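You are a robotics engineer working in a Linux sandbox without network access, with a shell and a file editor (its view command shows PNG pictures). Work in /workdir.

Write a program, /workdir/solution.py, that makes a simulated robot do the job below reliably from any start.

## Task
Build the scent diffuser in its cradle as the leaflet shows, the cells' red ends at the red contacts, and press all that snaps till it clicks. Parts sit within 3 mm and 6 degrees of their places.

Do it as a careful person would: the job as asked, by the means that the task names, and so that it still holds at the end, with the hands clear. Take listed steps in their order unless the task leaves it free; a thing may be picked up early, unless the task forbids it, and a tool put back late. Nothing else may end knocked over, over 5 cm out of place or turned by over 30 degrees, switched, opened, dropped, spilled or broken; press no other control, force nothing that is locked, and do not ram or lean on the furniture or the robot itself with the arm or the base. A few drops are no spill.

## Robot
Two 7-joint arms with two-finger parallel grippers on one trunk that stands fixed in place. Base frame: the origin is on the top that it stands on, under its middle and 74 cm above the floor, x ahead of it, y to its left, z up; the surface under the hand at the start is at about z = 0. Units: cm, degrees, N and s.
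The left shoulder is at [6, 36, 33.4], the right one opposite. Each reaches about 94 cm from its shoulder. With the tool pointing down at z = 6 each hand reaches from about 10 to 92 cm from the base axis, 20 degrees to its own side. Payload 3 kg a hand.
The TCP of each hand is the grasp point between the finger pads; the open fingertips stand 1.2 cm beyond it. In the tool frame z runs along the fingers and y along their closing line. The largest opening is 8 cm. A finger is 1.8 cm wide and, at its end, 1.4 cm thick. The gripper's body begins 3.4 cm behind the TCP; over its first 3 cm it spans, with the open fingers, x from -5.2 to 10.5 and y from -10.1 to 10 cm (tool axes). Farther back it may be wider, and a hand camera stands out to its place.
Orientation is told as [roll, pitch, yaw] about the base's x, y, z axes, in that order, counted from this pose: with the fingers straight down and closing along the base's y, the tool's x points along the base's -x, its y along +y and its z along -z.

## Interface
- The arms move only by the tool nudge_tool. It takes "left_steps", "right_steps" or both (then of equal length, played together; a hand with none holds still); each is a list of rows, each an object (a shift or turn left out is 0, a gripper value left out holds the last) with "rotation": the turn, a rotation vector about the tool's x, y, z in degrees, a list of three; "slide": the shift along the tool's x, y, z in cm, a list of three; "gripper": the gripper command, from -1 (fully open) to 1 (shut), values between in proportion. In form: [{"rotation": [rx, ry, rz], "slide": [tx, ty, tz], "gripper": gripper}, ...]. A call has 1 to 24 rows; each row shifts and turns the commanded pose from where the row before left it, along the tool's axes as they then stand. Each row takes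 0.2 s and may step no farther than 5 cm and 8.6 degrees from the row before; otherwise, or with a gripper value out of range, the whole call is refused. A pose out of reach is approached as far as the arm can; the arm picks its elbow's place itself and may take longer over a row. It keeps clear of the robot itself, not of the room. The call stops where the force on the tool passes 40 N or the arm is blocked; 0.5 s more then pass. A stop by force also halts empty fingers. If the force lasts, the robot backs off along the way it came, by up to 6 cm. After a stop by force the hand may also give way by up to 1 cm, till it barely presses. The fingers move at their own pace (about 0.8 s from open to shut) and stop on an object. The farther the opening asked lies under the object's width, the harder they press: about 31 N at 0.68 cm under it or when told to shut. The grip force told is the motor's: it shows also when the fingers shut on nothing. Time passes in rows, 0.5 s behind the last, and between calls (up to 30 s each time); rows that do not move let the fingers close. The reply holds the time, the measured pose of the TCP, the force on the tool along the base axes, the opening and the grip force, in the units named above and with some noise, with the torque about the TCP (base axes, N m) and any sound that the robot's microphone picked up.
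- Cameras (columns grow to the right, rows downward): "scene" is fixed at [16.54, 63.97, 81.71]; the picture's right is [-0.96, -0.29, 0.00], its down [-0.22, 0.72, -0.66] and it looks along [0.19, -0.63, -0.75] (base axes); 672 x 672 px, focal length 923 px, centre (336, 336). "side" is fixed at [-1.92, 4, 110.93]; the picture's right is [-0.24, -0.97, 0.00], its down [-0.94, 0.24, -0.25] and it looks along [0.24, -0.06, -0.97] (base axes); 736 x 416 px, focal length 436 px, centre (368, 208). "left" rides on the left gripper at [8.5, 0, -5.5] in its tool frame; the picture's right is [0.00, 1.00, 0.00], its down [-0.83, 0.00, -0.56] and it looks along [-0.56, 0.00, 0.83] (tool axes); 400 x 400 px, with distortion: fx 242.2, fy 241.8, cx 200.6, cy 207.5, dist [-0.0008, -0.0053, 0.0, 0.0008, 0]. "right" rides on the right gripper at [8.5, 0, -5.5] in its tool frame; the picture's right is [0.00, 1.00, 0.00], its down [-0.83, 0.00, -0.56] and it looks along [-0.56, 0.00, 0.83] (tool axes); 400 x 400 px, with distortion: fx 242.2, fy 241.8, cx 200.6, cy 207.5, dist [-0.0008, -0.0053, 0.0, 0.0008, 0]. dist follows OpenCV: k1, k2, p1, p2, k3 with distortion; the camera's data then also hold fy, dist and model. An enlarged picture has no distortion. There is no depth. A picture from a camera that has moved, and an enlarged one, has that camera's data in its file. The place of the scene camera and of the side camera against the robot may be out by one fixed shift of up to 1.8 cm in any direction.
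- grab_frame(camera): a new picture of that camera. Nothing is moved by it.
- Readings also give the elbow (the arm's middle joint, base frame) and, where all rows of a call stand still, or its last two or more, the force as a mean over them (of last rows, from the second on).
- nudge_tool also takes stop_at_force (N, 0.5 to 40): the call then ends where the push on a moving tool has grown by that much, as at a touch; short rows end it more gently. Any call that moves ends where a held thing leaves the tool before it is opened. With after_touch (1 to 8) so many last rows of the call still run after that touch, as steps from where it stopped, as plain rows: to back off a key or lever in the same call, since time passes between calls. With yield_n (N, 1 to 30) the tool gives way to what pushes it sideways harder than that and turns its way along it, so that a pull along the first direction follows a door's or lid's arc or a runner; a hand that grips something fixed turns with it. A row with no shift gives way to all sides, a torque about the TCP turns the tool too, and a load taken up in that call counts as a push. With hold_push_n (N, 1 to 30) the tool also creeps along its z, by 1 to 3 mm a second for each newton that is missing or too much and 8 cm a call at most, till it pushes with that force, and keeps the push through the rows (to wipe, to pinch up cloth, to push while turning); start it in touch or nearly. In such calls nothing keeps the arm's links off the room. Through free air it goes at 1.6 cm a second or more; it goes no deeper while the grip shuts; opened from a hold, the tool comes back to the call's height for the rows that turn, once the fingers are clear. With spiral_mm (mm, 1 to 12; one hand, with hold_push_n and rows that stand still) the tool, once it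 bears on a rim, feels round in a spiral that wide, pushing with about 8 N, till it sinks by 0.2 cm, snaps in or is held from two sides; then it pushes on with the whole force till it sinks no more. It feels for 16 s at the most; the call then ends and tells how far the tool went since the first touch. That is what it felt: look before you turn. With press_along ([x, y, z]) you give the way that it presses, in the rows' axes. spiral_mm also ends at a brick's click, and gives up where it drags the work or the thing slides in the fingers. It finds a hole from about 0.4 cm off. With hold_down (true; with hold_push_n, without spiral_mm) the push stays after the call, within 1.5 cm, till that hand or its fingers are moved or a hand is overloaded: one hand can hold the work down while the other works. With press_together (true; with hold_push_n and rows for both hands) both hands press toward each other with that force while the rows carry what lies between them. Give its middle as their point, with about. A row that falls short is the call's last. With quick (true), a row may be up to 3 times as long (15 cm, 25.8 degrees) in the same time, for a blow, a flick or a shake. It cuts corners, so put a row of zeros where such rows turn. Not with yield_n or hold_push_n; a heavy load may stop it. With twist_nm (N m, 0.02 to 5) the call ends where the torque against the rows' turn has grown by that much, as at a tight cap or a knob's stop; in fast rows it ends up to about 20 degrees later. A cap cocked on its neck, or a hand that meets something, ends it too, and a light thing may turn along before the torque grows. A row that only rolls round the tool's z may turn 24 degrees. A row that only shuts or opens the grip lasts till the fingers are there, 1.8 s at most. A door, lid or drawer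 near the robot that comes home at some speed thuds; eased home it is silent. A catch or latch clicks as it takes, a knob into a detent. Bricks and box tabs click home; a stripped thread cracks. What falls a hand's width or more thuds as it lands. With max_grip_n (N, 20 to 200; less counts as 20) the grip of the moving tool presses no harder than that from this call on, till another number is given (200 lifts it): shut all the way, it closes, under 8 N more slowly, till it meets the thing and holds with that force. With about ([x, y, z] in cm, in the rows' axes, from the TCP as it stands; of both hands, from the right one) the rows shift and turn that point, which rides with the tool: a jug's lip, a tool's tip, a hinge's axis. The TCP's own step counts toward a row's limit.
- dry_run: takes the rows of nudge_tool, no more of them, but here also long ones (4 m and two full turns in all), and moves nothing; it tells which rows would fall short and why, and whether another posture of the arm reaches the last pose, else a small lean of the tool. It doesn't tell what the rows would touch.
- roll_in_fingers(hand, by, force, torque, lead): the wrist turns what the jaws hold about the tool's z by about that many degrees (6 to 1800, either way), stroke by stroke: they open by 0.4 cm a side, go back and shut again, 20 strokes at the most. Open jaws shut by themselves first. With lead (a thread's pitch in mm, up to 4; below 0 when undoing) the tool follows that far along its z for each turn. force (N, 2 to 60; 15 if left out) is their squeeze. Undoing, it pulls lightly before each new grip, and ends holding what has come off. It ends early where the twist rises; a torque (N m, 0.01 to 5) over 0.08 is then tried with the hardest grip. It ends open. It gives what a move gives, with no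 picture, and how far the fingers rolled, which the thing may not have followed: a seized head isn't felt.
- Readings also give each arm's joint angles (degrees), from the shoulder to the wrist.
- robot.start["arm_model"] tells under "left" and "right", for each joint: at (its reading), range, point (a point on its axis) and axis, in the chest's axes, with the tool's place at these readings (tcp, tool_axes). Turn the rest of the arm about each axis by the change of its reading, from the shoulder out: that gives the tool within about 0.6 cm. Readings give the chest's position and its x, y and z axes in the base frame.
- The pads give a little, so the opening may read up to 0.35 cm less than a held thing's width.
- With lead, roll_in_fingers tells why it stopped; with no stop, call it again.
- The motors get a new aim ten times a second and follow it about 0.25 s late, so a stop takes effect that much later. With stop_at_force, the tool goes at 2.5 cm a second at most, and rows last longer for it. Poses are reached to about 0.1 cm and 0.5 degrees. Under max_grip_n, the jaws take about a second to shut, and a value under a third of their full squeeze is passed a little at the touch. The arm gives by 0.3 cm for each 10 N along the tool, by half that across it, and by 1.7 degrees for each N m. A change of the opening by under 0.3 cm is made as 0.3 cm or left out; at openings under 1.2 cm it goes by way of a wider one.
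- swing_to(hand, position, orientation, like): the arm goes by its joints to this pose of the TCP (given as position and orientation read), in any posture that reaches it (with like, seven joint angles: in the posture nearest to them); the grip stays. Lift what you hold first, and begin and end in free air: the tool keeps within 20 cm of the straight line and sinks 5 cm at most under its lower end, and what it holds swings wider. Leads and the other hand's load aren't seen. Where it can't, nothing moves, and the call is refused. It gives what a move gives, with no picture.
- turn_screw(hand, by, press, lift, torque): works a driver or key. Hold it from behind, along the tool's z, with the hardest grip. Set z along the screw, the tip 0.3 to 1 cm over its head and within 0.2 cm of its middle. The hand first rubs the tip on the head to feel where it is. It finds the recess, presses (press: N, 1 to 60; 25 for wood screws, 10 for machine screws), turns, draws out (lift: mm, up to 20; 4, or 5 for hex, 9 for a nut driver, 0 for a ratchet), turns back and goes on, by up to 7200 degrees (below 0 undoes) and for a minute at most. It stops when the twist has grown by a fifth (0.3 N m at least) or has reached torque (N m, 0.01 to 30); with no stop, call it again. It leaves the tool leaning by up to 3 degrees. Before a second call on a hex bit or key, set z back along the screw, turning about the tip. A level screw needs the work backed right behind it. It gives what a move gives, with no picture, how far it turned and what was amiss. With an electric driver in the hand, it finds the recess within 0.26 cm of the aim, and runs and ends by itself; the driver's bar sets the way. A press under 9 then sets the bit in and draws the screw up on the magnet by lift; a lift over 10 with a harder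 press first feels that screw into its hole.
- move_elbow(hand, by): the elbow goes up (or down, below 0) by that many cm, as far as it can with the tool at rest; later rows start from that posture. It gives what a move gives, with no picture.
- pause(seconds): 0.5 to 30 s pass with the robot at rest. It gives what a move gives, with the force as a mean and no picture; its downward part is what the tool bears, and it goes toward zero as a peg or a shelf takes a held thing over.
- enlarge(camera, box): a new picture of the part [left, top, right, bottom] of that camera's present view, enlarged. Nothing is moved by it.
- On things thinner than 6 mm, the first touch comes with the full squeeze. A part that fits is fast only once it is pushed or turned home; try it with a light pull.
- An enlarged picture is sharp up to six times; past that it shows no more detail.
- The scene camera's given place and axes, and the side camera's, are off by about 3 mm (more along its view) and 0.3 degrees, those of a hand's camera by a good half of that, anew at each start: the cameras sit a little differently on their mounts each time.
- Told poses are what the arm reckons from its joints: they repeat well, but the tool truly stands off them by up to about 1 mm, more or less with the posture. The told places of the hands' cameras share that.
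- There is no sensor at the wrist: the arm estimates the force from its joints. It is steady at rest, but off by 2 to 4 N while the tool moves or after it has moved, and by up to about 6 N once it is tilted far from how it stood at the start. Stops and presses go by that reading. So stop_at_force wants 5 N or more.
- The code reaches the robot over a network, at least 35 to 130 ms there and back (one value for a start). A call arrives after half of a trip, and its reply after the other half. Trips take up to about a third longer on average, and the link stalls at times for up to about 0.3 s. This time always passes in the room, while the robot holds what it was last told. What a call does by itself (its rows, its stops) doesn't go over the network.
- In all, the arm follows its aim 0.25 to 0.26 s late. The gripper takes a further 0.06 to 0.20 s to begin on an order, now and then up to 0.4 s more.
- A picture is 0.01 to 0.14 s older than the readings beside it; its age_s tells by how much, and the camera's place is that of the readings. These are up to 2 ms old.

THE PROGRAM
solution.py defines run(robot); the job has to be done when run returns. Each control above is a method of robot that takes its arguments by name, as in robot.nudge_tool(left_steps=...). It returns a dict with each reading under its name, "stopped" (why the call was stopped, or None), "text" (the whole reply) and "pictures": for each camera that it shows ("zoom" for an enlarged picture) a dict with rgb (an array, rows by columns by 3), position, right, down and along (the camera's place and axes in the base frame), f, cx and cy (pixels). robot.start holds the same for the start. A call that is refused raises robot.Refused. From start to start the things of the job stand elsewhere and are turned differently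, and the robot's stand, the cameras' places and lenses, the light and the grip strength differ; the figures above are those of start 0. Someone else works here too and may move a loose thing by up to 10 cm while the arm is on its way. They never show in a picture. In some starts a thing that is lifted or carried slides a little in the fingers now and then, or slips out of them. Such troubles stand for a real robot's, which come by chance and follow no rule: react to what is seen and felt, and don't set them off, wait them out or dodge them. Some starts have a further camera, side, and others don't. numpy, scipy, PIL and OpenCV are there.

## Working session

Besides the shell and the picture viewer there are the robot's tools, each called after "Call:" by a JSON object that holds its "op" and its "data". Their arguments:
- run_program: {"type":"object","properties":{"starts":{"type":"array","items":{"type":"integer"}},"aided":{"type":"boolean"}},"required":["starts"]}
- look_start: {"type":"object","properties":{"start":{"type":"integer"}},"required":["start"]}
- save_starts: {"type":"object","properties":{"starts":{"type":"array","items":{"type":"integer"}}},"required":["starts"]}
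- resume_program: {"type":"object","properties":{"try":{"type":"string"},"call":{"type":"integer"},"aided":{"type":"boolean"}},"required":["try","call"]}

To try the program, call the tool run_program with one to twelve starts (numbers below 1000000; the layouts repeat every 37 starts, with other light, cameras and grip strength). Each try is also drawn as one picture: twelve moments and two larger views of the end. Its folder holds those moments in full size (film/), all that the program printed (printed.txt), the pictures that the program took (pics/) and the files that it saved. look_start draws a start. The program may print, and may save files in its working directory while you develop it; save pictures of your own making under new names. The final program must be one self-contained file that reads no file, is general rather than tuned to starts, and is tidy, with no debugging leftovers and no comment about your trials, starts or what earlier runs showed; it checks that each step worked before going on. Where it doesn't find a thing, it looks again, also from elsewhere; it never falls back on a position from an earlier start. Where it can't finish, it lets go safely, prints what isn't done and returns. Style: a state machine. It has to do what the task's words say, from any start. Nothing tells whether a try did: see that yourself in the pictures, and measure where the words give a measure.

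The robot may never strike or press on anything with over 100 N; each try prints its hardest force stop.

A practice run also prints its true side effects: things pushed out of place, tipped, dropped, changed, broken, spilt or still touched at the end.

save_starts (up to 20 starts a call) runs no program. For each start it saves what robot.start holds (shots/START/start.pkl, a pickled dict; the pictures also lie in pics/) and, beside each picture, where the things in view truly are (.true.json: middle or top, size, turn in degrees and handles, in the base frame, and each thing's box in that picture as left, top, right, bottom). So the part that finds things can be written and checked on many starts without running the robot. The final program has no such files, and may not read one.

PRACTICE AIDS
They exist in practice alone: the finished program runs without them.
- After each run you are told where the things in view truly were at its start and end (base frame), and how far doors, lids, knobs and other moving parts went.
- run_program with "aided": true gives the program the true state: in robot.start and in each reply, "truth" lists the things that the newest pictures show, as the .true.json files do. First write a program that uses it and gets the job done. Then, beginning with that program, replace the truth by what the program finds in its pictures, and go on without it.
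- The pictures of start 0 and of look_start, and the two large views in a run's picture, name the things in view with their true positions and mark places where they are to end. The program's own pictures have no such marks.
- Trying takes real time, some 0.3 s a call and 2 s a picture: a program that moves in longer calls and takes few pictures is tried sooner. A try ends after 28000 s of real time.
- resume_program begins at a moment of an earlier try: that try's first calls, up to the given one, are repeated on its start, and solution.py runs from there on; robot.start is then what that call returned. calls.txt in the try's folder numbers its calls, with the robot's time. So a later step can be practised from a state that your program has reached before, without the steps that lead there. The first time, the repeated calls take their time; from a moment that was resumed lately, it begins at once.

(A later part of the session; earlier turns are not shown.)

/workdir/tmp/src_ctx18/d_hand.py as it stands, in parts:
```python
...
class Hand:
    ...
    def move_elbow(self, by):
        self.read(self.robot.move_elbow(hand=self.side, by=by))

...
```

```bash
cd /workdir && cat src/d_hand.py; cat dev/t_plan.py
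```

```text
# ----------------------------------------------------------------------------
# One arm with its gripper and camera
# ----------------------------------------------------------------------------

CAMERA_MOUNT = frame((8.5, 0, -5.5), turn((0, -34.216, 0)) @ turn((0, 0, 90)))
FINGERTIP, FINGER_WIDTH, WIDE_OPEN = 1.2, 1.8, 8.0
FINGER_EDGES = [((0.872, 0.913, -0.499), (0.826, 0.924, 0.999)), ((0.85, 0.785, -0.501), (-0.85, 0.786, -0.492)),
                ((0.738, 0.101, 1.107), (0.748, 0.8, 1.122)), ((-0.858, 0.05, -0.481), (-0.865, 0.699, -0.495))]
CAMERA_BOX = np.array([(3.0, -2.2, -9.5), (10.6, 2.2, -4.5)])
FINGERS, PALM, CAMERA = slice(0, 6), slice(6, 11), 10   # among the hand's boxes
WRIST_LENGTH, WRIST_OFFSET = 20.7, 8.8
WRIST_SWEEP = np.array([[(-15, -8, -27), (15, 8, -14.7)], [(-8, -15, -27), (8, 15, -14.7)]])   # at any roll
FREE_AIR = 32.0                             # above all that stands on the table
HARD_PUSH = 22.0
EASY_POSTURE = (-32, 0, 135, 0, 77, 0)      # the joints after the first, with the tool pointing down


def finger_edges(opening):
    shape = Shape(0.05)
    for side, ends in itertools.product(SIDES, FINGER_EDGES):
        shape.line(*[(x, side * (opening / 2 + y), z) for x, y, z in ends], margin=0.08)
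    return shape


def hand_shape(opening):
    """The gripper as boxes in the tool frame."""
    shape, gap = Shape(), opening / 2
    for side in SIDES:
        shape.block(both(FINGER_WIDTH / 2), (side * gap, side * (gap + 1.45)), (-0.6, FINGERTIP))
        shape.block(both(1.0), (side * (gap + 0.8), side * (gap + 2.1)), (-1.8, -0.6))
        shape.block(both(1.1), (side * (gap + 1.2), side * (gap + 2.65)), (-3.4, -1.8))
    shape.block(both(2.2), both(10.3), (-4.2, -3.4)).block(both(3.2), both(10.3), (-10.5, -4.2))
    shape.block((-5.2, -3.0), both(2.2), (-9.6, -4.3)).block(both(6.0), both(6.0), (-28.0, -10.5))
    return shape


@cache
def hand_boxes(opening):
    return np.array(hand_shape(opening).boxes + [CAMERA_BOX])


def tool_axes(yaw, lean=0.0):
    """Fingers down, then leaned about their closing line; a lean above 0 lifts the camera."""
    return turn((0, 0, yaw)) @ turn((0, lean, 0)) @ POINTING_DOWN


def tool_yaw(pose):
    return heading(pose[:3, 1]) - 90


def poses_between(corners, pace, twist):
    """Even steps from the first pose through the others, none longer or more turned than this."""
    for start, end in itertools.pairwise(corners):
        count = max(1, int(np.ceil((apart(start, end) / (pace, twist)).max())))
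        yield from (shifted(start, step_between(start, end) * (k + 1) / count) for k in range(count))


def rows_along(corners, pace, twist=8.0):
    poses = [corners[0], *poses_between(corners, pace, twist)]
    steps = (step_between(start, end).reshape(2, 3) @ start[:3, :3] for start, end in itertools.pairwise(poses))
    return [{"slide": slide.tolist(), "rotation": rotation.tolist()} for slide, rotation in steps]


def apart(a, b):
    """Distance and angle between two poses."""
    return np.linalg.norm(step_between(a, b).reshape(2, 3), axis=1)


class Hand:
    def __init__(self, robot, side):
        self.robot, self.side, self.mount = robot, side, CAMERA_MOUNT
        self.shoulder = np.array(robot.start["chest position"]) + robot.start["arm_model"][side]["point"][0]
        self.outward = np.sign(self.shoulder[1])
        self.sense = robot.start["arm_model"][side]["axis"][0][2]
        self.roll_middle = -45.0 * self.outward
        self.clicked, self.dropped, self.shunned = False, False, []
        self.read(robot.start)
        self.lens = robot.start["pictures"][side]
        self.camera_shift = self.lens["position"] - (self.pose @ CAMERA_MOUNT)[:3, 3]

    def read(self, reply):
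        axes = Rotation.from_euler("xyz", reply[f"{self.side}_orientation"], degrees=True).as_matrix()
        self.pose = frame(reply[f"{self.side}_position"], axes @ POINTING_DOWN)
        self.opening, self.angles = reply[f"{self.side}_gripper_width"], reply[f"{self.side}_joint angles"]
        self.clicked |= any(word in str(reply.get("heard")) for word in ("snap", "click"))
        self.dropped |= "left the tool" in str(reply.get("stopped"))
        return reply

    # Moving

    def send(self, rows, **options):
        """Plays the rows; tells whether they all ran."""
        for first in range(0, len(rows), 24):
            if self.read(self.robot.nudge_tool(**{f"{self.side}_steps": rows[first:first + 24]}, **options))["stopped"]:
                return False
        return True

    def follow(self, poses, pace=4.0, **options):
        return self.send(rows_along([self.pose, *poses], pace), **options)

    def reach(self, pose, pace=2.0, within=0.025, **options):
        """Goes to the pose and takes out what the joints' friction leaves."""
        for _ in range(4):
            if not self.follow([pose], pace, **options) or (apart(self.pose, pose) < (within, 10 * within)).all():
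                break
        return (apart(self.pose, pose) < (0.3, 2.0)).all()

    def rise(self, by, pace=1.5):
        return self.follow([raised(self.pose, by)], pace)

    def swing_high(self, pose):
        """A move well above everything on the table."""
        return self.follow(self.arc(self.round_shoulder(self.pose), self.round_shoulder(pose)), 4.8)

    def push(self, force, **options):
        """Pushes straight down, however the tool leans. A hard push circles a little, so that nothing sticks."""
        rows = [{}] * 6
        if force > HARD_PUSH:
            circle = [(0, 0, 0), *((*polar(0.12, angle), 0) for angle in range(0, 361, 45)), (0, 0, 0)]
            rows[3:3] = [{"slide": slide.tolist()} for slide in np.diff(circle, axis=0) @ self.pose[:3, :3]]
        return self.send(rows, hold_push_n=force, press_along=(-self.pose[2, :3]).tolist(), **options)

    def open_to(self, opening, **options):
        return self.send([{"gripper": float(np.clip(1 - 2 * opening / WIDE_OPEN, -1, 1))}], **options)

    def rest(self, seconds=0.5):
        self.read(self.robot.pause(seconds=seconds))

    def move_elbow(self, by):
        self.read(self.robot.move_elbow(hand=self.side, by=by))

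    def swing_to(self, pose, angles):
        """Goes to the pose by the joints, in a posture like these angles; tells whether the arm found a way."""
        orientation = Rotation.from_matrix(pose[:3, :3] @ POINTING_DOWN).as_euler("xyz", degrees=True)
        with suppress(self.robot.Refused):
            self.read(self.robot.swing_to(hand=self.side, position=pose[:3, 3].tolist(),
                                          orientation=orientation.tolist(), like=angles.tolist()))
            return True
        return False

    def unwind(self, pose):
        """Brings the arm back to its easy posture at a pose high in free air; by stages, where one swing won't do."""
        easy, nearer = (np.array([self.sense * bearing, *EASY_POSTURE])
                        for bearing in (self.round_shoulder(pose)[1], self.round_shoulder(self.pose)[1] / 2))
        if (np.abs(self.angles - easy).max() < 35 and apart(self.pose, pose)[0] < 3) or self.swing_to(pose, easy):
            return
        stages = [*np.linspace(self.angles, nearer, 10)[1:], *np.linspace(nearer, easy, 3)[1:]]
        if all(self.tool_at(angles)[2, 3] > FREE_AIR - 5 for angles in stages):
            for angles in stages:
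                self.swing_to(self.tool_at(angles), angles)
            self.swing_to(pose, easy)

    # Reach

    def tool_at(self, angles):
        model = self.robot.start["arm_model"][self.side]
        pose = frame(self.robot.start["chest position"])
        for point, axis, change in zip(model["point"], model["axis"], angles - model["at"]):
            pose = pose @ frame(point, turn(np.multiply(axis, change))) @ inverse(frame(point))
        return pose @ frame(model["tcp"], np.transpose(model["tool_axes"]))

    def can_follow(self, poses):
        rows = rows_along([self.pose, *poses], 400, 170)
        return f"{self.side} hand would fall short" not in self.robot.dry_run(**{f"{self.side}_steps": rows})

    def strain(self, poses):
        """How near these tool poses are to the limits, at 1, that the reach, the wrist's roll and the other arm set."""
        x, y, z, place = np.moveaxis(poses[..., :3, :], -1, 0)
        away = place - WRIST_LENGTH * z - self.shoulder
        ahead, aside, axial = ((away * axis).sum(-1) for axis in (x, y, z))
        distance = np.hypot(axial, np.hypot(ahead, aside) - WRIST_OFFSET)
        roll = wrapped(np.degrees(np.arctan2(-aside, -ahead)) - self.roll_middle)
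        bearing = np.arctan2(*(place - self.shoulder).T[1::-1]).T
        twist = wrapped(np.degrees(np.arctan2(-y[..., 0], y[..., 1]) - bearing) - self.roll_middle)
        other_arm = np.hypot(away[..., 0], away[..., 1] + 2 * self.shoulder[1])
        return np.max([(46 - distance) / 26, (distance - 46) / 25, np.abs(roll) / 150, np.abs(twist) / 157,
                       (46 - other_arm) / 24], axis=0)

    def reluctance(self, poses):
        """The cost of trying these tool poses again, or poses near those that have failed."""
        cost = 0
        for pose in self.shunned:
            shift = np.linalg.norm(poses[..., :3, 3] - pose[:3, 3], axis=-1)
            angle = np.degrees(np.linalg.norm(poses[..., :3, :3] - pose[:3, :3], axis=(-2, -1)) / np.sqrt(2))
            cost = cost + np.where((shift < 0.7) & (angle < 5), np.inf, 3.0 * ((shift < 3) & (angle < 20)))
        return cost

    def is_wound_up(self):
        return max(abs(self.angles[0]), abs(self.angles[2])) > 125

    def is_cornered(self):
        """With the shoulder near its end and the wrist nearly straight, the arm may lurch if it moves sideways."""
        return self.is_wound_up() and self.angles[5] < 15

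    def wrist_is_straight(self):
        return self.angles[5] < 0

    def wrist_height(self, pose):
        """How high the forearm would end at this tool pose, with the wrist rolled as it is now."""
        return carry(pose, (*polar(WRIST_OFFSET, self.angles[6]), -WRIST_LENGTH))[2]

    def round_shoulder(self, pose):
        """Distance and bearing from the shoulder, height, the wrist's roll and the tool's lean."""
        away = pose[:2, 3] - self.shoulder[:2]
        roll = self.roll_middle + wrapped(tool_yaw(pose) - heading(away) - self.roll_middle)
        lean = turn_of(turn((0, 0, -tool_yaw(pose))) @ pose[:3, :3] @ POINTING_DOWN)
        return np.r_[np.linalg.norm(away), heading(away), pose[2, 3], roll, lean]

    def pose_at(self, distance, bearing, z, roll=0.0, *lean):
        axes = turn((0, 0, bearing + roll)) @ turn(lean or (0, 0, 0)) @ POINTING_DOWN
        return frame((*(self.shoulder[:2] + polar(distance, bearing)), z), axes)

    def arc(self, a, b):
        """Poses that swing round the shoulder between two places told as by round_shoulder."""
        count = int(np.ceil(max(abs(b[1] - a[1]) / 15, abs(b[3] - a[3]) / 30, 1)))
        return [self.pose_at(*(a + (b - a) * share)) for share in np.linspace(0, 1, count + 1)[1:]]

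    # Seeing

    def body(self):
        return hand_shape(self.opening), self.pose

    def enlarge(self, corner, side):
        box = [int(pixel) for pixel in (*corner, *np.add(corner, side))]
        data = self.robot.enlarge(camera=self.side, box=box)["pictures"]["zoom"]
        axes = Rotation.from_matrix(np.c_[data["right"], data["down"], data["along"]]).as_matrix()
        pose = frame(data["position"] - self.camera_shift, axes) @ inverse(CAMERA_MOUNT) @ self.mount
        return Picture(data, pose, self.body())

    def quarters(self):
        half = len(self.lens["rgb"]) // 2
        return [self.enlarge(corner, half) for corner in itertools.product((0, half), repeat=2)]

    def photograph(self, points, margin=0.3, tiles=2):
        """Enlarged pictures, at most tiles by tiles, of as many of the points as the camera sees."""
        view = Picture(self.lens, self.pose @ self.mount, self.body())
        pixels, depth = view.project(points)
        seen = view.shows(pixels) & (depth > 2)
        if not seen.any():
            return []
        pixels, border = pixels[seen], margin * view.f / np.median(depth[seen])
        low, high = np.maximum(pixels.min(0) - border, 0), np.minimum(pixels.max(0) + border, view.size)
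        side = int(np.ceil(max((high - low).max() / tiles, view.size[0] / 6)))
        if (high - low).max() < view.size[0] / 3.5:
            side = max(side, int(np.ceil((high - low).max())))
        counts = np.ceil((high - low) / side - 1e-6).astype(int)
        pictures = []
        for cell in itertools.product(*map(range, counts)):
            corner = np.clip(np.round((low + high) / 2 + (cell - counts / 2) * side), 0, view.size - side)
            if (np.abs(pixels - corner - side / 2) < side / 2 + border / 2).all(1).any():
                pictures.append(self.enlarge(corner, side))
        return pictures

    def calibrate(self):
        """Finds how the camera sits on its mount from where it sees the fingers."""
        edges, along = finger_edges(self.opening), self.pose[:3, :3] @ self.mount[:3, 2]
        points = carry(self.pose, edges.points)
        pictures = [picture for side in SIDES
                    for picture in self.photograph(points[side * edges.points[:, 1] > 0], 0.5, 1)]
        cov = spread([0.1] * 3, [0.12] * 3)
        cov[:3, :3] += np.outer(along, along) * 0.04
        fit = fit_shape(edges, self.pose, cov, pictures)
        if fit.support > 0.45:
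            self.mount = inverse(fit.pose) @ self.pose @ self.mount
        return fit.support > 0.45
from t_room import *
import os
LAST={}
for f in sorted(glob.glob('/workdir/runs/*/found0.pkl')):
    s=int(f.split('_start')[1].split('/')[0])
    if os.path.exists(f.replace('found0','survey')) and len(pickle.load(open(f,'rb')))==19: LAST[s%37]=s
def sim(s,make=bench_of):
    b=make(s); at=None; out=[]; t0=time.time(); B=Builder.__new__(Builder); B.bench,B.hands,B.patience=b,HANDS,60
    for n,main in enumerate(LEAFLET):
        txt=''; odd=False; B.todo=LEAFLET[n:]
        for k in range(11):
            due=TRIAL if main.kind is SLEEVE and b.sleeve_needs_trial() else main; w=B.in_the_way(due); txt+='WAY'*bool(w); step,early=B.soon_shut_in() or w or (due,None)
            p=Planner(b,HANDS,step,early).best_pickup(at)
            if early: txt+='EARLY-'+step.kind.name.split()[-1]+'-'; odd=True
            if p is None: txt+='NONE'+str(b.all_of(step.kind)[0].pose[:2,3].round()); odd=True; b.loose.remove(b.all_of(main.kind)[0]); d=Destination(0,np.eye(4),True); break
            brush=not np.isfinite(tightness(b.surroundings([p.thing.pose[:3,3]],p.thing),p.tool(),p.opening(),.1))
            at=p.hand; b.loose.remove(p.thing); d=Planner(b,HANDS,step,early).destination(p.hand,p.grip,p.thing.pose[:3,3]); lean=angle_between(p.tool()[:3,2],-UP)
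            txt+=('T' if step is TRIAL else '')+f'{p.hand.side[0]}{p.cost:.0f}'+(f'/{lean:.0f}d' if lean>3 else '')+(f'n{p.nudge.aside},{p.nudge.skew},{p.nudge.lift}' if p.nudge.cost() else '')+('BRUSH'+str(p.thing.pose[:2,3].round()))*brush+(f'>{d.cost:.0f}' if d.seat else f'~,')
            odd|=p.cost>6 or brush or d.seat and d.cost>6
            if d.seat and step is TRIAL: b.loose.append(p.thing); b.note_trial(.11*len(b.sleeve_trials)); txt+=','; continue
            if d.seat: break
            b.loose.append(Thing(step.kind,d.pose))
        else: txt+='LOOP'; odd=True; d=Destination(0,np.eye(4),True); b.loose.remove(b.all_of(main.kind)[0])
        b.built.append(Thing(main.kind,flat(*main.seat)@d.pose))
        if odd: out.append(main.kind.name.split()[-1][:4]+':'+txt)
    return f'{s} ({b.work[0,3]:.0f},{b.work[1,3]:.0f}) {time.time()-t0:.0f}s '+' '.join(out)
if __name__=='__main__':
    from multiprocessing import Pool
    cv2.setNumThreads(1); print(len(LAST),[k for k in range(37) if k not in LAST])
    with Pool(2) as P:
        for r in P.imap(sim,[int(a) for a in sys.argv[1:]] or [LAST[k] for k in sorted(LAST)],1): print(r,flush=True)
```

```bash
cd /workdir && rm -rf tmp/src_ctx18 && cp -r src tmp/src_ctx18 && ./build.sh && sed -n 296,346p src/i_machine.py && cd dev && (timeout 560 python t_plan.py 7003 > ../tmp/plan_7003.txt 2>&1; cat ../tmp/plan_7003.txt)
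```

```text
2586 solution.py
    def prepare(self):
        for hand in self.hands:
            calibrated = hand.calibrate()
            hand.rise(38 - hand.pose[2, 3], 4.0)
            place = hand.round_shoulder(hand.pose)
            place[[0, 2]] = PARKING[0], PARKING[2]
            hand.follow([hand.pose_at(*place)])
            if not calibrated:
                hand.calibrate()
        self.hands[1].swing_high(self.parking(self.hands[1]))
        return self.survey

    def search(self):
        """Looks closely round the place where a part was expected, and then over the whole table."""
        bench, astray, self.astray = self.bench, self.astray, None
        place = astray.pose[:3, 3]
        finder = Finder(self.look_round(place + 7 * UP), Grid(flat(*(place[:2] - 15)), (30, 30), 0.25))
        others = [thing for thing in bench.placed() + bench.fixtures + bench.loose if thing is not astray]
        near = [thing for thing in finder.find([astray.kind], others) if thing.rating > SURE_RATING]
        bench.missed += [] if near else [astray]
        return self.survey(near)

    def survey(self, seen=()):
        """Looks over the whole table for all that was not just seen, again from elsewhere where a part doesn't show."""
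        bench, pictures = self.bench, []
        if self.hand:
            self.park()
        self.hand = None
        kinds = [step.kind for step in self.todo] + ([CRADLE, RACK] if bench.work is None else [])
        known = [] if bench.work is None else bench.placed() + bench.fixtures
        wanted = list((Counter(kinds) - Counter(thing.kind for thing in seen)).elements())
        for distance, height, lean, bearings in SURVEYS:
            for hand in self.hands:
                for bearing in bearings:
                    hand.swing_high(hand.pose_at(distance, bearing * hand.outward, height, 0, 0, lean, 0))
                    pictures += hand.quarters()
                hand.swing_high(self.parking(hand))
            finder = Finder(pictures, Grid(flat(-10, -105), (95, 195), 0.25), bench.first_room)
            found = [*seen, *finder.find(wanted, [*known, *seen], bench.loose, bench.missed)]
            if sum(thing.rating > SURE_RATING for thing in found) == len(kinds):
                break
        bench.note(found, Room(finder, known + found, self.hands))
        expect(bench.work is not None, "the cradle doesn't show")
        sure = [thing.kind for thing in found if thing.rating > SURE_RATING]
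        return self.look_for if self.lost and sure.count(self.lost.kind) < kinds.count(self.lost.kind) else self.plan

    def soon_shut_in(self):
        """A later step and its part, if the growing work would leave no way to take that; else none."""
        bench, kinds = self.bench, [step.kind for step in self.todo]
        if self.patience > PATIENCE / 2 and not any(thing.perched for thing in bench.loose):
            for thing in bench.loose:
37 []
7003 (29,-26) 51s cap:l10/15dn2,0,0.3~,l0>1
```

Call:
{"op": "run_program", "data": {"starts": [7003], "aided": true}}

```text
start 7003: the program ran to its end; ended at 1392 s after 1365 calls; force stops 0; side effects: none; picture: runs/087_start7003/film.png
truly, at the start (base frame, cm): diffuser chassis middle [19.3, 5.2, 1.6], turned -55.0 degrees; small fan middle [46.7, 16.3, 0.5], turned -97.0 degrees; circuit board middle [49.5, 6.2, 1.4], turned -125.0 degrees; filter pad middle [50.4, -44.9, 0.5], turned 61.0 degrees; scented tube bundle middle [43.3, -58.2, 3.4], turned 96.0 degrees; fan retainer middle [19.0, -19.7, 0.5], turned -44.0 degrees; fan retainer middle [53.9, -35.6, 0.5], turned -157.0 degrees; battery cell middle [34.7, -7.9, 0.7], turned -118.0 degrees; battery cell middle [41.8, -4.3, 0.7], turned -6.0 degrees; diffuser cover middle [23.3, -56.2, 1.7], turned 126.0 degrees; battery hatch middle [37.3, -21.7, 0.8], turned -167.0 degrees; speed knob middle [48.8, -61.3, 0.8], turned 2.0 degrees; green key cap middle [20.2, -28.5, 0.6], turned 106.0 degrees; red key cap middle [27.2, -40.1, 0.6], turned -6.0 degrees; turret cup middle [29.6, -74.4, 1.7], turned 123.0 degrees; clear sleeve middle [50.0, -21.4, 2.8], turned -89.0 degrees
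truly, at the end (base frame, cm): diffuser chassis middle [29.5, -26.0, 2.2], turned -90.0 degrees; small fan middle [29.5, -31.5, 2.6], turned 0.0 degrees; circuit board middle [29.5, -26.1, 4.0], turned -89.0 degrees; filter pad middle [29.5, -31.6, 4.9], turned -156.0 degrees; scented tube bundle middle [29.6, -31.6, 8.9], turned 126.0 degrees; fan retainer middle [27.9, -29.9, 3.6], turned 38.0 degrees; battery cell middle [30.6, -20.4, 2.9], turned -90.0 degrees; battery cell middle [28.4, -20.4, 2.9], turned -89.0 degrees; diffuser cover middle [29.5, -26.0, 3.2], turned -90.0 degrees; battery hatch middle [29.5, -20.4, 4.8], turned -90.0 degrees; speed knob middle [30.3, -26.1, 5.3], turned 18.0 degrees; green key cap middle [28.2, -25.0, 5.1], turned 57.0 degrees; red key cap middle [28.2, -27.2, 5.1], turned 84.0 degrees; turret cup middle [29.5, -31.5, 6.1], turned -162.0 degrees; clear sleeve middle [29.5, -31.5, 9.7], turned 174.0 degrees; vent cap middle [29.5, -31.5, 13.5], turned 55.0 degrees
The diffuser is built.
```

```bash
cd /workdir/dev && (python t_plan.py > ../tmp/plan_all_ctx18.txt 2>&1 &) ; cd /workdir; python dev/dig.py 087 2>&1 | tail -30; grep -n -i "force\|stopped" runs/080_start7024/log.txt | head -20
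```

```text
##### /workdir/runs/087_start7003
10cap !! approach: no way to the place call 673 t 668 [22.03,70.48,43.96] w7.95 | meet the robot's body; short by 2.8 cm and 0.0 degrees
10cap !! approach: no way to the place call 681 t 680 [22.03,70.48,43.96] w7.95 | meet the robot's body; short by 6.6 cm and 0.0 degrees
   ...
10cap ~ moved #712 grasp green key cap [ 20.2 -28.5 0.6] y106.0 t0 -> [ 20.1 -26.5 0.6] y102.0 t0
15slee TRIAL [0.115] [-33.43 15.82 2.8 ] y165 t0
16cap END todo 0 call 1365 t 1392 real 1321
122:     # 670 push 15 row 2 (left hand): the force on the tool passed its limit at 54 N (the readings are from after the stop) {'heard': 'snap'} F[ 0.4 -4.1  2.9] w5.77 off[-0.05 -0.04  0.13]
123:     # 671  row 1 (left hand): the force on the tool passed its limit at 60 N (the readings are from after the stop)  F[ 0.2 -0.1  2.1] w6.79 off[-0.08 -0.   -0.04]
```

View /workdir/runs/087_start7003/film.png

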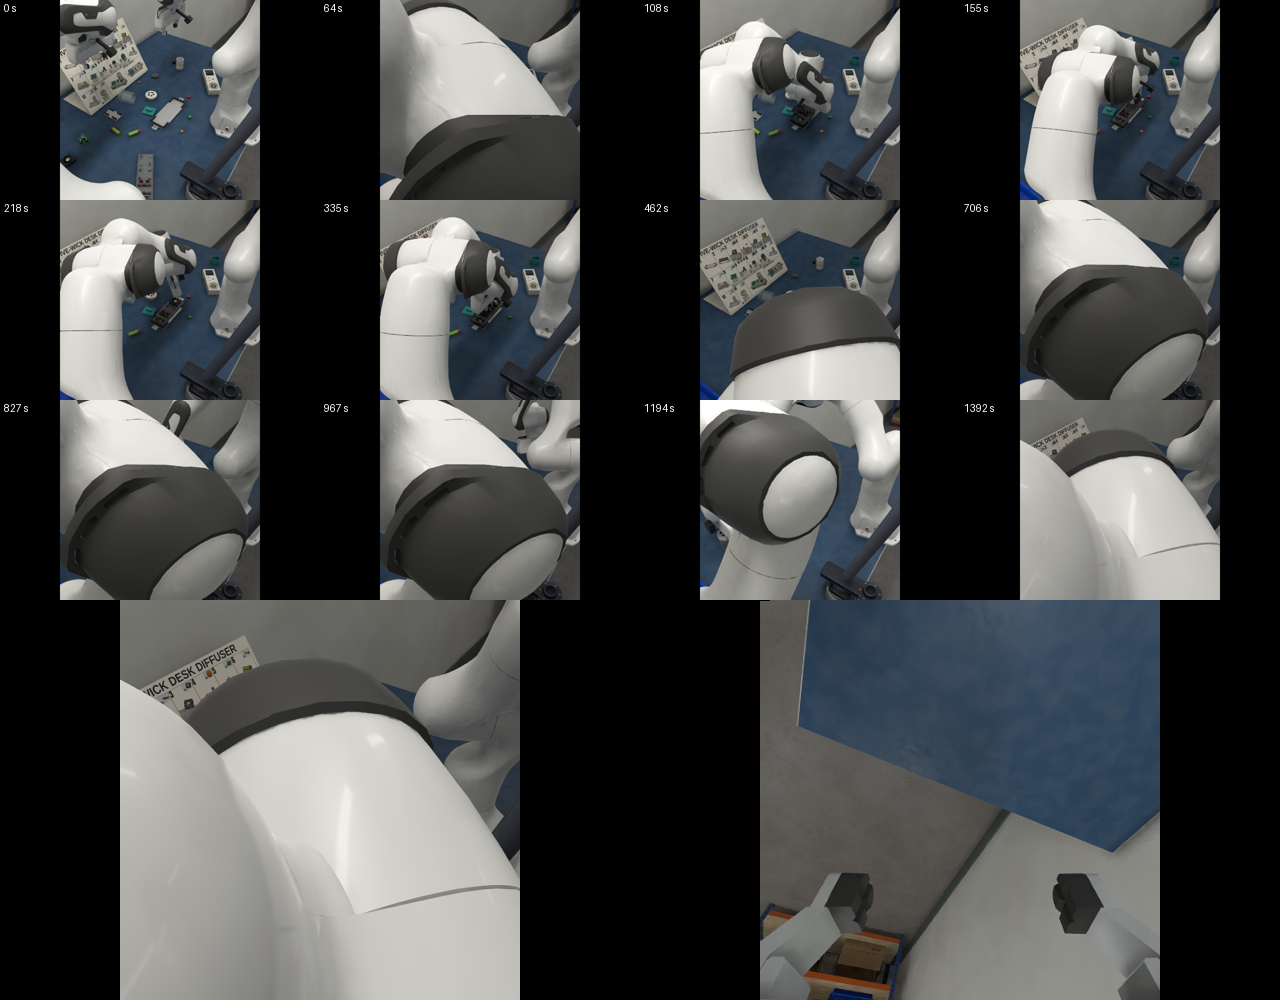

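```bash
cd /workdir; sed -n 108,128p runs/080_start7024/log.txt | cut -c1-260; echo; grep -n "cover" runs/086_start7024/log.txt | head -20 | cut -c1-260; sed -n 660,675p runs/080_start7024/calls.txt | cut -c1-250; cat dev/hooks.py | head -150
```

```text
     # 598 push 18  {'heard': 'snap'} F[-1.  -6.6 17.9] w0.0 z2.72
     ~ moved #598 press cell [28.4 14.6  3.5] y-90.0 t132 -> [28.4 14.7  2.9] y-90.0 t135
    TRUE cell [-5.47 -1.18  2.3 ] y-0 t135 clicked
== step 7 cover call 602 t 567 real 820
  plan cover left cost 1.1 at [ 11.13 -15.88   2.6 ] yaw -57 lean 16 final True call 602
    051_cover_approach_at s0.74 n603 p4 d[-0.04 -0.07 -0.07  0.06  0.07 -0.06]
    052_cover_carry_held s0.74 n488 p4 d[-0.   -0.06 -0.02  0.01 -0.01  0.01]
  carry cost 2.5 seat [-19.2, 14.5, 51.6, 151.6, 11.9, 11.6, -70.8]
    053_cover_align_held s0.75 n495 p4 d[ 0.01 -0.01 -0.03  0.12  0.02 -0.02]
    054_cover_align_work s0.73 n266 p5 d[-0.04 -0.14  0.02  0.09 -0.28 -0.15]
    055_cover_align_held s0.77 n498 p4 d[ 0.04  0.01  0.03  0.12 -0.03 -0.11]
     # 665  row 5 (left hand): touch  F[ 0.2 -1.2  2.1] w5.77 off[-0.03 -0.    0.16]
     # 668  row 7 (left hand): touch  F[-0.8 -0.6  4.7] w5.77 off[-0.04  0.01  0.15]
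     # 669 push 8   F[ 1.7 -2.2 15.5] w5.77 off[-0.08 -0.    0.1 ]
     # 670 push 15 row 2 (left hand): the force on the tool passed its limit at 54 N (the readings are from after the stop) {'heard': 'snap'} F[ 0.4 -4.1  2.9] w5.77 off[-0.05 -0.04  0.13]
     # 671  row 1 (left hand): the force on the tool passed its limit at 60 N (the readings are from after the stop)  F[ 0.2 -0.1  2.1] w6.79 off[-0.08 -0.   -0.04]
    TRUE cover [-0.01 -0.04  2.6 ] y0 t0 clicked
== step 8 battery hatch call 673 t 648 real 979
  plan hatch left cost 0.2 at [58.44 37.45  2.23] yaw -23 lean 16 final True call 673
    056_hatch_approach_at s0.51 n365 p4 d[ 0.08 -0.01 -0.05 -0.03 -0.13  0.22]
    057_hatch_carry_held s0.43 n244 p4 d[-0.04  0.03  0.    0.2  -0.42 -0.07] #0 of [0.43 0.42 0.38 0.2 ]

1:== step 7 cover call 0 t 0 real 0
2:  plan cover left cost 1.1 at [ 11.13 -15.88   2.6 ] yaw -57 lean 16 final True call 0
14:    001_cover_approach_at s0.74 n598 p4 d[-0.05 -0.07 -0.06  0.07  0.11 -0.06]
27:    002_cover_carry_held s0.74 n479 p4 d[-0.01  0.07  0.01  0.25 -0.05 -0.02]
33:    003_cover_align_held s0.74 n485 p4 d[ 0.07  0.01 -0.01 -0.04  0.03  0.03]
34:    004_cover_align_work s0.69 n474 p5 d[-0.03 -0.11  0.02  0.04 -0.23 -0.13]
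40:    005_cover_align_held s0.75 n483 p4 d[-0.03  0.02 -0.01 -0.02  0.04  0.  ]
64:    TRUE cover [ 0.02 -0.05  2.6 ] y0 t0 clicked
660 628.2 s nudge_tool
661 629.0 s nudge_tool
662 629.7 s nudge_tool
663 630.5 s nudge_tool
664 635.8 s nudge_tool
665 637.6 s nudge_tool
666 638.8 s nudge_tool
667 640.4 s move_elbow
668 642.3 s nudge_tool
669 644.0 s nudge_tool
670 645.0 s nudge_tool
671 646.1 s nudge_tool
672 647.2 s nudge_tool
673 648.2 s nudge_tool
674 649.2 s move_elbow
675 649.3 s dry_run
# development instrumentation, appended to the sources
import time,pickle,sys,os
np.set_printoptions(precision=2,suppress=True,linewidth=220)
LOG=open('log.txt','w',buffering=1); G={'n':0,'shot':0,'t':0,'quiet':0}
def log(*a): print(*a,file=LOG)
def draw(pic,bodies,blockers):
    im=np.clip(pic.rgb[:,:,::-1]*1.3,0,255).astype(np.uint8).copy()
    for sh,po in bodies:
        u=pic.project(visible_edges(sh,po,pic.eye,blockers)[0])[0]
        for q in u[pic.shows(u)]: cv2.circle(im,(int(q[0]*16),int(q[1]*16)),12,(0,255,255),-1,cv2.LINE_AA,4)
    return im
def pack(p): return dict(rgb=cv2.imencode('.png',p.rgb)[1],f=p.f,cx=p.centre[0]+.5,cy=p.centre[1]+.5,pose=p.pose,tool=p.hand[1],side='',opening=2*abs(p.hand[0].boxes[0][:,1]).min())
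TN={'diffuser chassis':'chassis','small fan':'fan','battery cell':'cell','diffuser cover':'cover','scented tube bundle':'tube bundle'}
SEEN={}
def tr(t): return f"{np.array(t['centre'])} y{t.get('yaw')} t{t.get('tilt')}"
def watch(r,call):
    b=G.get('b'); T=r.get('truth')
    if not T or not b: return
    h=b.hand; names={}
    for t in T: names.setdefault(TN.get(t['name'],t['name']),[]).append(t)
    G['truth']=names; mine=None
    if h and h.side+'_position' in r: h.read(r)
    if h and b.todo and b.held is not None and b.step.kind.name in names:
        mine=min(names[b.step.kind.name],key=lambda t:np.linalg.norm(t['centre']-h.pose[:3,3]))
        loc=carry(inverse(h.pose),mine['centre'])
        if call=='nudge_tool':
            if G.get('loc') is not None and np.linalg.norm(loc-G['loc'])>.24: log(f"     ~ slid #{G['n']} t{G['t']:.1f} (held {G['t']-G['t0']:.1f}s) {G['state']} {G['loc']} -> {loc} {tr(mine)} w{h.opening} tcp{h.pose[:3,3]}"); G['loc']=loc
            if G.get('loc') is None: G['loc']=loc; G['t0']=G['t']
    elif b.held is None: G['loc']=None
    for n,ts in names.items():
        if n in('stock box','wedge cap','parts tray') or n not in [s.kind.name for s in LEAFLET]+['diffuser cradle','cradle','cell rack','leaflet']: continue
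        old=SEEN.setdefault(n,[])
        for t in ts:
            if 'centre' not in t: continue
            c=np.array(t['centre']); full=len(old)>=(2 if n in('cell','fan retainer') else 1)
            d=[np.linalg.norm(c-o['centre']) for o in old]
            if not full and min(d,default=9)>1: old.append(t); continue
            k=int(np.argmin(d))
            if t is mine: k=int(np.argmin([np.linalg.norm(h.pose[:3,3]-o['centre'])-99*o.get('mine',0) for o in old])); old[k]=dict(t,mine=1)
            elif old[k].get('mine'): old[k]=t
            elif d[k]>.45: log(f"     ~ moved #{G['n']} {G['state']} {n} {tr(old[k])} -> {tr(t)}"); old[k]=t
def told(b,name,at):
    ts=G.get('truth',{}).get(name)
    if not ts: return ''
    t=min(ts,key=lambda t:np.linalg.norm(t['centre']-at))
    return f"{carry(inverse(b.bench.work),t['centre'])} y{wrapped(t['yaw']-heading(b.bench.work[:3,0])):.0f} t{t['tilt']}"
def dump(b):
    B=b.bench; L=lambda ts:[(t.kind.name,t.pose) for t in ts]; R=B.room
    pickle.dump(dict(todo=len(b.todo),trials=B.sleeve_trials,work=B.work,loose=L(B.loose),fixtures=L(B.fixtures),built=L(B.built),room=(R.grid.pose,R.grid.cell,R.grid.size,R.bare,R.points.astype(np.float32)),hand=b.hand and b.hand.side,
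        hands=[{k:v for k,v in vars(h).items() if k not in('robot','reply')} for h in b.hands],start={k:START[k] for k in('chest position','arm_model')}),open(f"state_{G['n']}.pkl",'wb'))
def restore(robot,path):
    D=min((pickle.load(open('/workdir/'+p.replace('/workdir/',''),'rb')) for p in path.split(',')),key=lambda D:sum(np.linalg.norm(h['pose'][:3,3]-robot.start[h['side']+'_position']) for h in D['hands'])); K={k.name:k for k in globals().values() if isinstance(k,Kind)}; L=lambda ts:[Thing(K[n],p) for n,p in ts]
    r=Rec(robot); r.start=dict(robot.pause(seconds=.5),**D['start'],pictures={h['side']:h['lens'] for h in D['hands']}); START.update(D['start']); b=Builder(r); B=b.bench
    for h,d in zip(b.hands,D['hands']): vars(h).update(d); h.read(r.start); b.hand=h if h.side==D['hand'] else b.hand
    b.todo=b.todo[17-D['todo']:]; B.work,B.loose,B.fixtures,B.built=D['work'],L(D['loose']),L(D['fixtures']),L(D['built'])
    B.sleeve_trials=D.get('trials',[]); R=B.room=Room.__new__(Room); R.grid=Grid.__new__(Grid); R.grid.pose,R.grid.cell,R.grid.size,R.bare,R.points=D['room']; R.open=R.bare; B.first_room=R
    return b
START={}
_read=Hand.read
def read(self,reply): self.reply=reply; return _read(self,reply)
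Hand.read=read
class Rec:
    def __init__(s,robot): s._r=robot; s.start=robot.start; s.Refused=robot.Refused
    def __getattr__(s,k):
        f=getattr(s._r,k)
        def g(**a):
            G['n']+=1; r=f(**a); G['t']=r.get('time_s',G['t'])
            extra={k:v for k,v in r.items() if not(k.startswith(('left_','right_','chest','left ','right ')) or k in('text','pictures','truth','time_s','stopped','stops so far','hardest press of base, trunk or arm so far','taken','elbow','head pan, tilt') or 'times; it has' in k or k.startswith('stopped in'))}
            if k=='dry_run':
                if 'fall short' in r['text']: log('     dry',len(list(a.values())[0]),r['text'].split('short: ')[1].split('; no clear')[0][:120])
            elif r['stopped'] or extra or 'hold_push_n' in a:
                b=G.get('b'); h=b and b.hand; ex=''
                if h and k=='nudge_tool':
                    h.read(r); ex=f"F{np.array(r[h.side+'_wrist_force'])} w{h.opening}"
                    if b.seat is not None and b.held is not None and G['state']=='insert': ex+=f" off{(h.pose@b.held)[:3,3]-b.seat[:3,3]}"
                    elif G['state']=='press': ex+=f" z{h.pose[2,3]-b.seat[2,3]:.2f}"
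                st=(r['stopped'] or '').split(';')[0].replace('the force on the tool changed by as much as was asked','touch').replace('stopped in ','')
                log('     #',G['n'],'push %g'%a['hold_push_n'] if 'hold_push_n' in a else '',st[:120],str(extra)[:200] if extra else '',ex)
            if G.get('trace') and G['b'].hand and k in('nudge_tool','move_elbow','swing_to'): s_=G['b'].hand.side; log('       >',G['n'],k[:5],sys._getframe(3).f_code.co_name,np.array(r[s_+'_position']),np.array(r[s_+'_orientation']).round().astype(int),np.array(r[s_+'_joint angles']).round().astype(int))
            watch(r,k)
            return r
        return g
_fit=fit_shape
def fit_shape(shape,pose,cov,pictures,blockers=()):
    F=_fit(shape,pose,cov,pictures,blockers)
    F.args=(shape,pose,cov,pictures,blockers)
    fr=sys._getframe(1)
    if fr.f_code.co_name!='<genexpr>' and fr.f_code.co_name not in('fit_propped','fit_perched'): report(F,fr.f_code.co_name)
    return F
_best=best_fit
def best_fit(fits,lead=0.0):
    fits=list(fits); F=_best(fits,lead); who=sys._getframe(1).f_code.co_name
    if who not in('fit_resting','<genexpr>'): report(F,who,f" #{[f is F for f in fits].index(True)} of {np.array([f.support for f in fits])}" if F is not fits[0] or F.support<.45 else '')
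    return F
def report(F,who,more=''):
    shape,pose,cov,pictures,blockers=F.args
    if G['state'] not in('survey','search'):
        G['shot']+=1; b=G['b']; tag=f"{G['shot']:03d}_{b.step.kind.name.split()[-1] if b.todo else 'end'}_{G['state']}_{who.split('_')[-1].strip('<>')}"
        d=step_between(pose,F.pose)
        if 'held' in who: d=(d.reshape(2,3)@b.hand.pose[:3,:3]).ravel()
        log(f"    {tag} s{F.support:.2f} n{F.count} p{len(pictures)} d{d}{more}")
        if pictures:
            ims=[draw(p,[(shape,F.pose)],blockers) for p in pictures]; c=min(3,len(ims)); ims+=[0*ims[0]]*(-len(ims)%c)
            cv2.imwrite(f'f{tag}.jpg',np.vstack([np.hstack(ims[i:i+c]) for i in range(0,len(ims),c)]))
            pickle.dump((pose,cov,F.pose,F.support,[pack(p) for p in pictures],[(getattr(sh,'name',None),po) for sh,po in blockers],[(t.kind.name,t.pose) for t in b.bench.built]),open(f'f{tag}.pkl','wb'))
_which=whichever_way_up
def whichever_way_up(kind,fit,*a):
    F=_which(kind,fit,*a); ts=G.get('truth',{}).get(kind.name,[]); t=ts and min(ts,key=lambda x:np.linalg.norm(x['centre']-F.pose[:3,3]))
    if F is not fit or F.pose[2,2]<.9 or (t and t['tilt']>20): log(f"    WAY {kind.name.split()[-1]} was {fit.evidence():.0f} t{angle_between(fit.pose[:3,2],UP):.0f} now {F.evidence():.0f} t{angle_between(F.pose[:3,2],UP):.0f} y{wrapped(heading(F.pose[:3,2])+90):.0f} at {carry(F.pose,kind.height/2*UP)}",t and tr(t))
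    if F is not fit: report(F,'way')
    return F
_perched=fit_perched
def fit_perched(kind,poses,pictures,blockers):
    t0=time.process_time(); F=_perched(kind,poses,pictures,blockers); b=G['b']; report(F,'perched',f' of {len(poses)} in {time.process_time()-t0:.0f}s')
    mid=carry(F.pose,(0,0,kind.height/2)); ts=SEEN.get(kind.name,[]); now=G.get('truth',{}).get(kind.name)
    log(f"  PERCH {kind.name.split()[-1]} s{F.support:.2f} at {mid} y{heading(F.pose[:3,0]):.0f} t{angle_between(F.pose[:3,2],UP):.0f} true",[tr(t) for t in now or ts],'' if now else 'unseen')
    pickle.dump(dict(kind=kind.name,poses=poses,pics=[pack(p) for p in pictures],others=[(t.kind.name,t.pose) for t in b.bench.placed()+b.bench.fixtures+b.bench.loose if t.kind is not kind or t not in b.bench.loose],truth=now or ts,seat=b.seat,lost=G.get('lost')),open(f"perch_{G['n']}.pkl",'wb'))
    return F
_perches=perches
def perches(lost,things): G['lost']=lost.pose; return _perches(lost,things)
_find=Finder.find
def find(self,kinds,*more):
    t0=time.process_time(); found=_find(self,kinds,*more); k=len([f for f in os.listdir('.') if f.startswith('survey')])
    if k<12: pickle.dump([[pack(p) for p in self.pictures[i:i+4]] for i in range(0,len(self.pictures),4)],open('survey.pkl' if not k else f'survey{k}.pkl','wb'))
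    pickle.dump([(t.kind.name,t.pose) for t in found],open(f'found{k}.pkl','wb'))
    log(f'  found {len(found)}/{len(kinds)} in {time.process_time()-t0:.0f}s',' '.join(f"{t.kind.name.split()[-1]}({t.pose[0,3]:.0f},{t.pose[1,3]:.0f}){t.rating:.2f}" for t in found))
    return found
Finder.find=find
def run(robot):
    START.update(robot.start); b=G['b']=restore(robot,RESUME) if RESUME else Builder(Rec(robot)); state=b.plan if RESUME else b.prepare; t0=time.time(); last=None
    if 'patch' in globals(): state=patch(b) or state
    while state:
        G['state']=state.__name__
        if b.todo and b.todo[0] is not last: last=b.todo[0]; log(f'== step {17-len(b.todo)} {last.kind.name} call {G["n"]} t {G["t"]:.0f} real {time.time()-t0:.0f}')
        try:
            name=state.__name__; kn=b.step.kind.name
            if name=='plan': dump(b)
            state=state()
            if name in('check','set_down'): log('    TRUE',kn,told(b,kn,b.hand.pose[:3,3]),'clicked' if b.hand.clicked else '')
            if name=='plan' and state==b.approach: p=b.pickup; T=p.tool(); log(f'  plan {b.step.kind.name.split()[-1]} {p.hand.side} cost {p.cost:.1f} at {T[:3,3]} yaw {tool_yaw(T):.0f} lean {angle_between(T[:3,2],-UP):.0f} final {p.grip.final}{" EARLY"*bool(b.early)} call {G["n"]}')
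            if name=='try_on': log('    TRIAL',np.round(b.bench.sleeve_trials,3).tolist(),told(b,'clear sleeve',b.hand.pose[:3,3]))
            if name=='carry': d=b.destination; log(f'  carry cost {d.cost:.1f}','seat' if d.seat else f'stage {d.pose[:3,3]}',b.hand.reply[b.hand.side+'_joint angles'])
        except Exception as m:
            if not isinstance(m,(Mishap,robot.Refused)): import traceback; log('  !! CRASH',traceback.format_exc())
            log(f'  !! {G["state"]}: {m} call {G["n"]} t {G["t"]:.0f}',b.hand and (b.hand.pose[:3,3],b.hand.opening,b.hand.reply[b.hand.side+'_joint angles'])); 
            state=b.after(m)
    log(f'END todo {len(b.todo)} call {G["n"]} t {G["t"]:.0f} real {time.time()-t0:.0f}')
    import resource; log('cpu',time.process_time(),'MB',resource.getrusage(0).ru_maxrss//1024)
```

```bash
cd /workdir; sed -n 40,66p runs/086_start7024/log.txt | cut -c1-200; grep -h "passed its limit" runs/0[6-8]*/log.txt | sed 's/(the readings are from after the stop)//' | cut -c1-150 | wc -l; grep "passed its limit" runs/0[6-8]*/log.txt | sed 's/(the readings are from after the stop)//; s/the force on the tool passed its limit//' | cut -c1-170 | tail -30; cat tmp/plan_all_ctx18.txt
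```

```text
    005_cover_align_held s0.75 n483 p4 d[-0.03  0.02 -0.01 -0.02  0.04  0.  ]
       > 58 nudge reach [29.54  8.91  8.27] [  0 -16 -90] [  11    8   46  161   76    3 -108]
       > 59 nudge reach [29.53  8.99  8.26] [  0 -16 -89] [  11    8   46  161   76    3 -109]
       > 60 nudge reach [29.44  8.95  8.25] [  0 -16 -90] [  11    7   46  161   75    4 -108]
       > 61 nudge reach [29.51  9.    8.22] [  0 -16 -90] [  11    8   46  161   76    3 -109]
       > 62 nudge lower_to_touch [29.52  8.96  4.7 ] [  0 -16 -89] [  17   20   39  151  107   -3 -143]
     # 63  row 5 (left hand): touch  F[-0.7 -0.4  9.3] w5.77 off[-0.02 -0.01  0.14]
       > 63 nudge lower_to_touch [29.47  8.94  4.24] [  0 -16 -89] [  20   20   36  150  109   -3 -146]
       > 64 nudge rise [29.51  8.95  4.66] [  0 -16 -89] [  18   20   38  150  107   -3 -144]
       > 65 move_ insert [29.54  8.96  4.66] [  0 -16 -89] [ 126   32  -63  156  104   34 -121]
     # 66  row 8 (left hand): touch  F[-0.1 -1.9  5. ] w5.77 off[-0.03 -0.03  0.14]
       > 66 nudge lower_to_touch [29.46  8.92  4.24] [  0 -16 -89] [ 124   33  -62  156  104   35 -121]
     # 67 push 8   F[-0.1 -1.8  6.7] w5.77 off[-0.01 -0.02  0.14]
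       > 67 nudge insert [29.48  8.93  4.24] [  0 -16 -89] [ 124   33  -62  156  104   35 -121]
     # 68 push 15   F[ 0.6 -1.7 13.8] w5.77 off[-0.01 -0.01  0.12]
       > 68 nudge insert [29.48  8.94  4.22] [  0 -16 -89] [ 124   33  -62  156  104   35 -121]
     # 69 push 21   F[-1.4 -2.3 20.6] w5.77 off[ 0.05 -0.    0.13]
       > 69 nudge insert [29.54  8.95  4.23] [  0 -16 -89] [ 124   33  -62  156  104   35 -121]
     # 70 push 24  {'heard': 'snap'} F[-1.2 -1.8 21.2] w5.77 off[ 0.03 -0.03  0.04]
       > 70 nudge insert [29.52  8.92  4.14] [  0 -16 -89] [ 124   33  -62  156  105   35 -122]
       > 71 nudge let_go [29.52  8.92  4.15] [  0 -16 -89] [ 124   33  -62  156  104   35 -121]
       > 72 nudge reach [29.42  8.97  7.55] [  0 -16 -89] [ 131   23  -71  159   94   28 -115]
       > 73 nudge reach [29.56  8.92  8.14] [  0 -16 -89] [ 133   22  -73  159   92   28 -114]
       > 74 nudge let_go [29.55  8.92  8.14] [  0 -16 -89] [ 133   22  -73  159   92   28 -114]
    TRUE cover [ 0.02 -0.05  2.6 ] y0 t0 clicked
== step 8 battery hatch call 74 t 660 real 138
       > 75 move_ park [29.56  8.92  8.14] [  0 -16 -89] [ 120   12  -60  159   88   18 -114]
10
runs/060_start3016/log.txt:     # 1675  row 1 (right hand):  at 52 N   F[-0.8 -0.3  4.6] w5.46
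runs/061_start3039/log.txt:     # 510  row 3 (left hand):  at 47 N   F[-1.3  0.1  1.3] w8.0
runs/067_start4024/log.txt:     # 279  row 2 (left hand):  at 56 N   F[-3.7 -1.6  2.6] w8.0
runs/080_start7024/log.txt:     # 670 push 15 row 2 (left hand):  at 54 N  {'heard': 'snap'} F[ 0.4 -4.1  2.9] w5.77 off[-0.05 -0.04  0.13]
runs/080_start7024/log.txt:     # 671  row 1 (left hand):  at 60 N   F[ 0.2 -0.1  2.1] w6.79 off[-0.08 -0.   -0.04]
runs/080_start7027/log.txt:     # 375  row 3 (left hand):  at 106 N   F[10.7 34.9 -7.7] w3.15
runs/081_start7027/log.txt:     # 39  row 3 (left hand):  at 86 N   F[17.1 25.7  6.2] w3.15
runs/081_start7027/log.txt:     # 40  stopped (left hand):  at 57 N  {'stopped (left hand)': 'the force on the tool passed its limit at 57 N (the readings are from after 
runs/081_start7027/log.txt:     # 41  row 1 (left hand):  at 65 N   F[ 7.  20.4  4.7] w3.15
runs/084_start7027/log.txt:     # 43  row 10 (left hand):  at 81 N   F[ 0.3 -1.1  0.9] w3.15
37 []
3034 (30,-6) 20s 
112 (30,-46) 18s cap:r6/30dn-2,0,0>2
2000 (25,4) 36s 
7033 (30,-46) 27s hatc:r7/30dn-2,8,0>2
```

```bash
cd /workdir; cat > solution.py <<'EOF'
import numpy as np
def run(robot):
    def show(tag, r):
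        print(tag, r['left_position'], r['left_orientation'], r['left_joint angles'], r['left_elbow'], r['left_wrist_force'], r.get('stopped'), r.get('heard'))
    show('start', robot.start)
    for k in range(3):
        show('elbow', robot.move_elbow(hand='left', by=-3))
EOF
```

```text
(no output)
```

Call:
{"op": "resume_program", "data": {"try": "080_start7024", "call": 667}}

```text
start 7024: the program ran to its end; ended at 643 s after 3 calls; force stops 0; side effects: df cover is still touched; picture: runs/088_start7024/film.png
truly, at the start (base frame, cm): diffuser chassis middle [27.7, 34.0, 1.6], turned -74.0 degrees; small fan middle [21.9, 13.8, 0.5], turned 125.0 degrees; circuit board middle [39.5, 47.9, 1.4], turned -51.0 degrees; filter pad middle [38.4, 15.9, 0.5], turned 110.0 degrees; scented tube bundle middle [28.7, -28.3, 3.4], turned 55.0 degrees; fan retainer middle [36.7, 20.8, 0.5], turned -20.0 degrees; fan retainer middle [43.9, 30.2, 0.5], turned 44.0 degrees; battery cell middle [38.2, 27.3, 0.7], turned -48.0 degrees; battery cell middle [45.7, 40.2, 0.7], turned -93.0 degrees; diffuser cover middle [11.0, -15.9, 1.7], turned -57.0 degrees; battery hatch middle [58.4, 37.5, 0.8], turned -113.0 degrees; speed knob middle [45.6, 34.1, 0.8], turned -95.0 degrees; green key cap middle [41.9, 2.3, 0.6], turned -162.0 degrees; red key cap middle [43.7, 10.3, 0.6], turned -34.0 degrees; turret cup middle [50.0, -20.5, 1.7], turned 175.0 degrees; clear sleeve middle [40.6, -27.2, 2.8], turned -139.0 degrees
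truly, at the end (base frame, cm): diffuser chassis middle [29.5, 9.0, 2.2], turned -90.0 degrees; small fan middle [29.5, 3.5, 2.6], turned 180.0 degrees; circuit board middle [29.5, 9.1, 4.0], turned -89.0 degrees; filter pad middle [38.4, 15.9, 0.5], turned 110.0 degrees; scented tube bundle middle [28.7, -28.3, 3.4], turned 55.0 degrees; battery cell middle [30.6, 14.6, 2.9], turned -90.0 degrees; battery cell middle [28.4, 14.6, 2.9], turned -90.0 degrees; diffuser cover middle [29.5, 9.0, 3.7], turned -90.0 degrees; battery hatch middle [58.4, 37.5, 0.8], turned -113.0 degrees; speed knob middle [45.6, 34.1, 0.8], turned -95.0 degrees; green key cap middle [41.9, 2.3, 0.6], turned -162.0 degrees; red key cap middle [43.7, 10.3, 0.6], turned -34.0 degrees; turret cup middle [50.0, -20.5, 1.7], turned 175.0 degrees; clear sleeve middle [40.6, -27.2, 2.8], turned -139.0 degrees; vent cap middle [37.2, -5.6, 1.0], turned 17.0 degrees; leaflet middle [67.1, 11.0, 13.3], turned -89.0 degrees
start [29.49, 8.98, 4.48] [0.2, -15.8, -90.2] [-10.4, 34.0, 64.4, 156.7, 74.2, -20.3, -119.3] [27.61, 32.39, 57.59] [-2.2, -2.1, 2.8] None None
elbow [29.5, 8.99, 4.49] [0.1, -15.8, -90.1] [-15.1, 42.0, 68.6, 154.8, 78.4, -27.7, -127.1] [30.58, 34.71, 54.9] [-3.4, -1.3, 3.0] None None
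elbow [29.48, 8.98, 4.51] [0.2, -15.8, -90.2] [-17.6, 47.2, 70.6, 154.1, 78.9, -32.6, -130.1] [32.18, 36.1, 52.91] [-1.6, -1.8, 2.7] None None
elbow [29.48, 8.98, 4.51] [0.2, -15.8, -90.2] [-17.6, 47.2, 70.6, 154.1, 78.9, -32.5, -130.1] [32.18, 36.1, 52.91] [-1.8, -1.9, 2.7] None None
```

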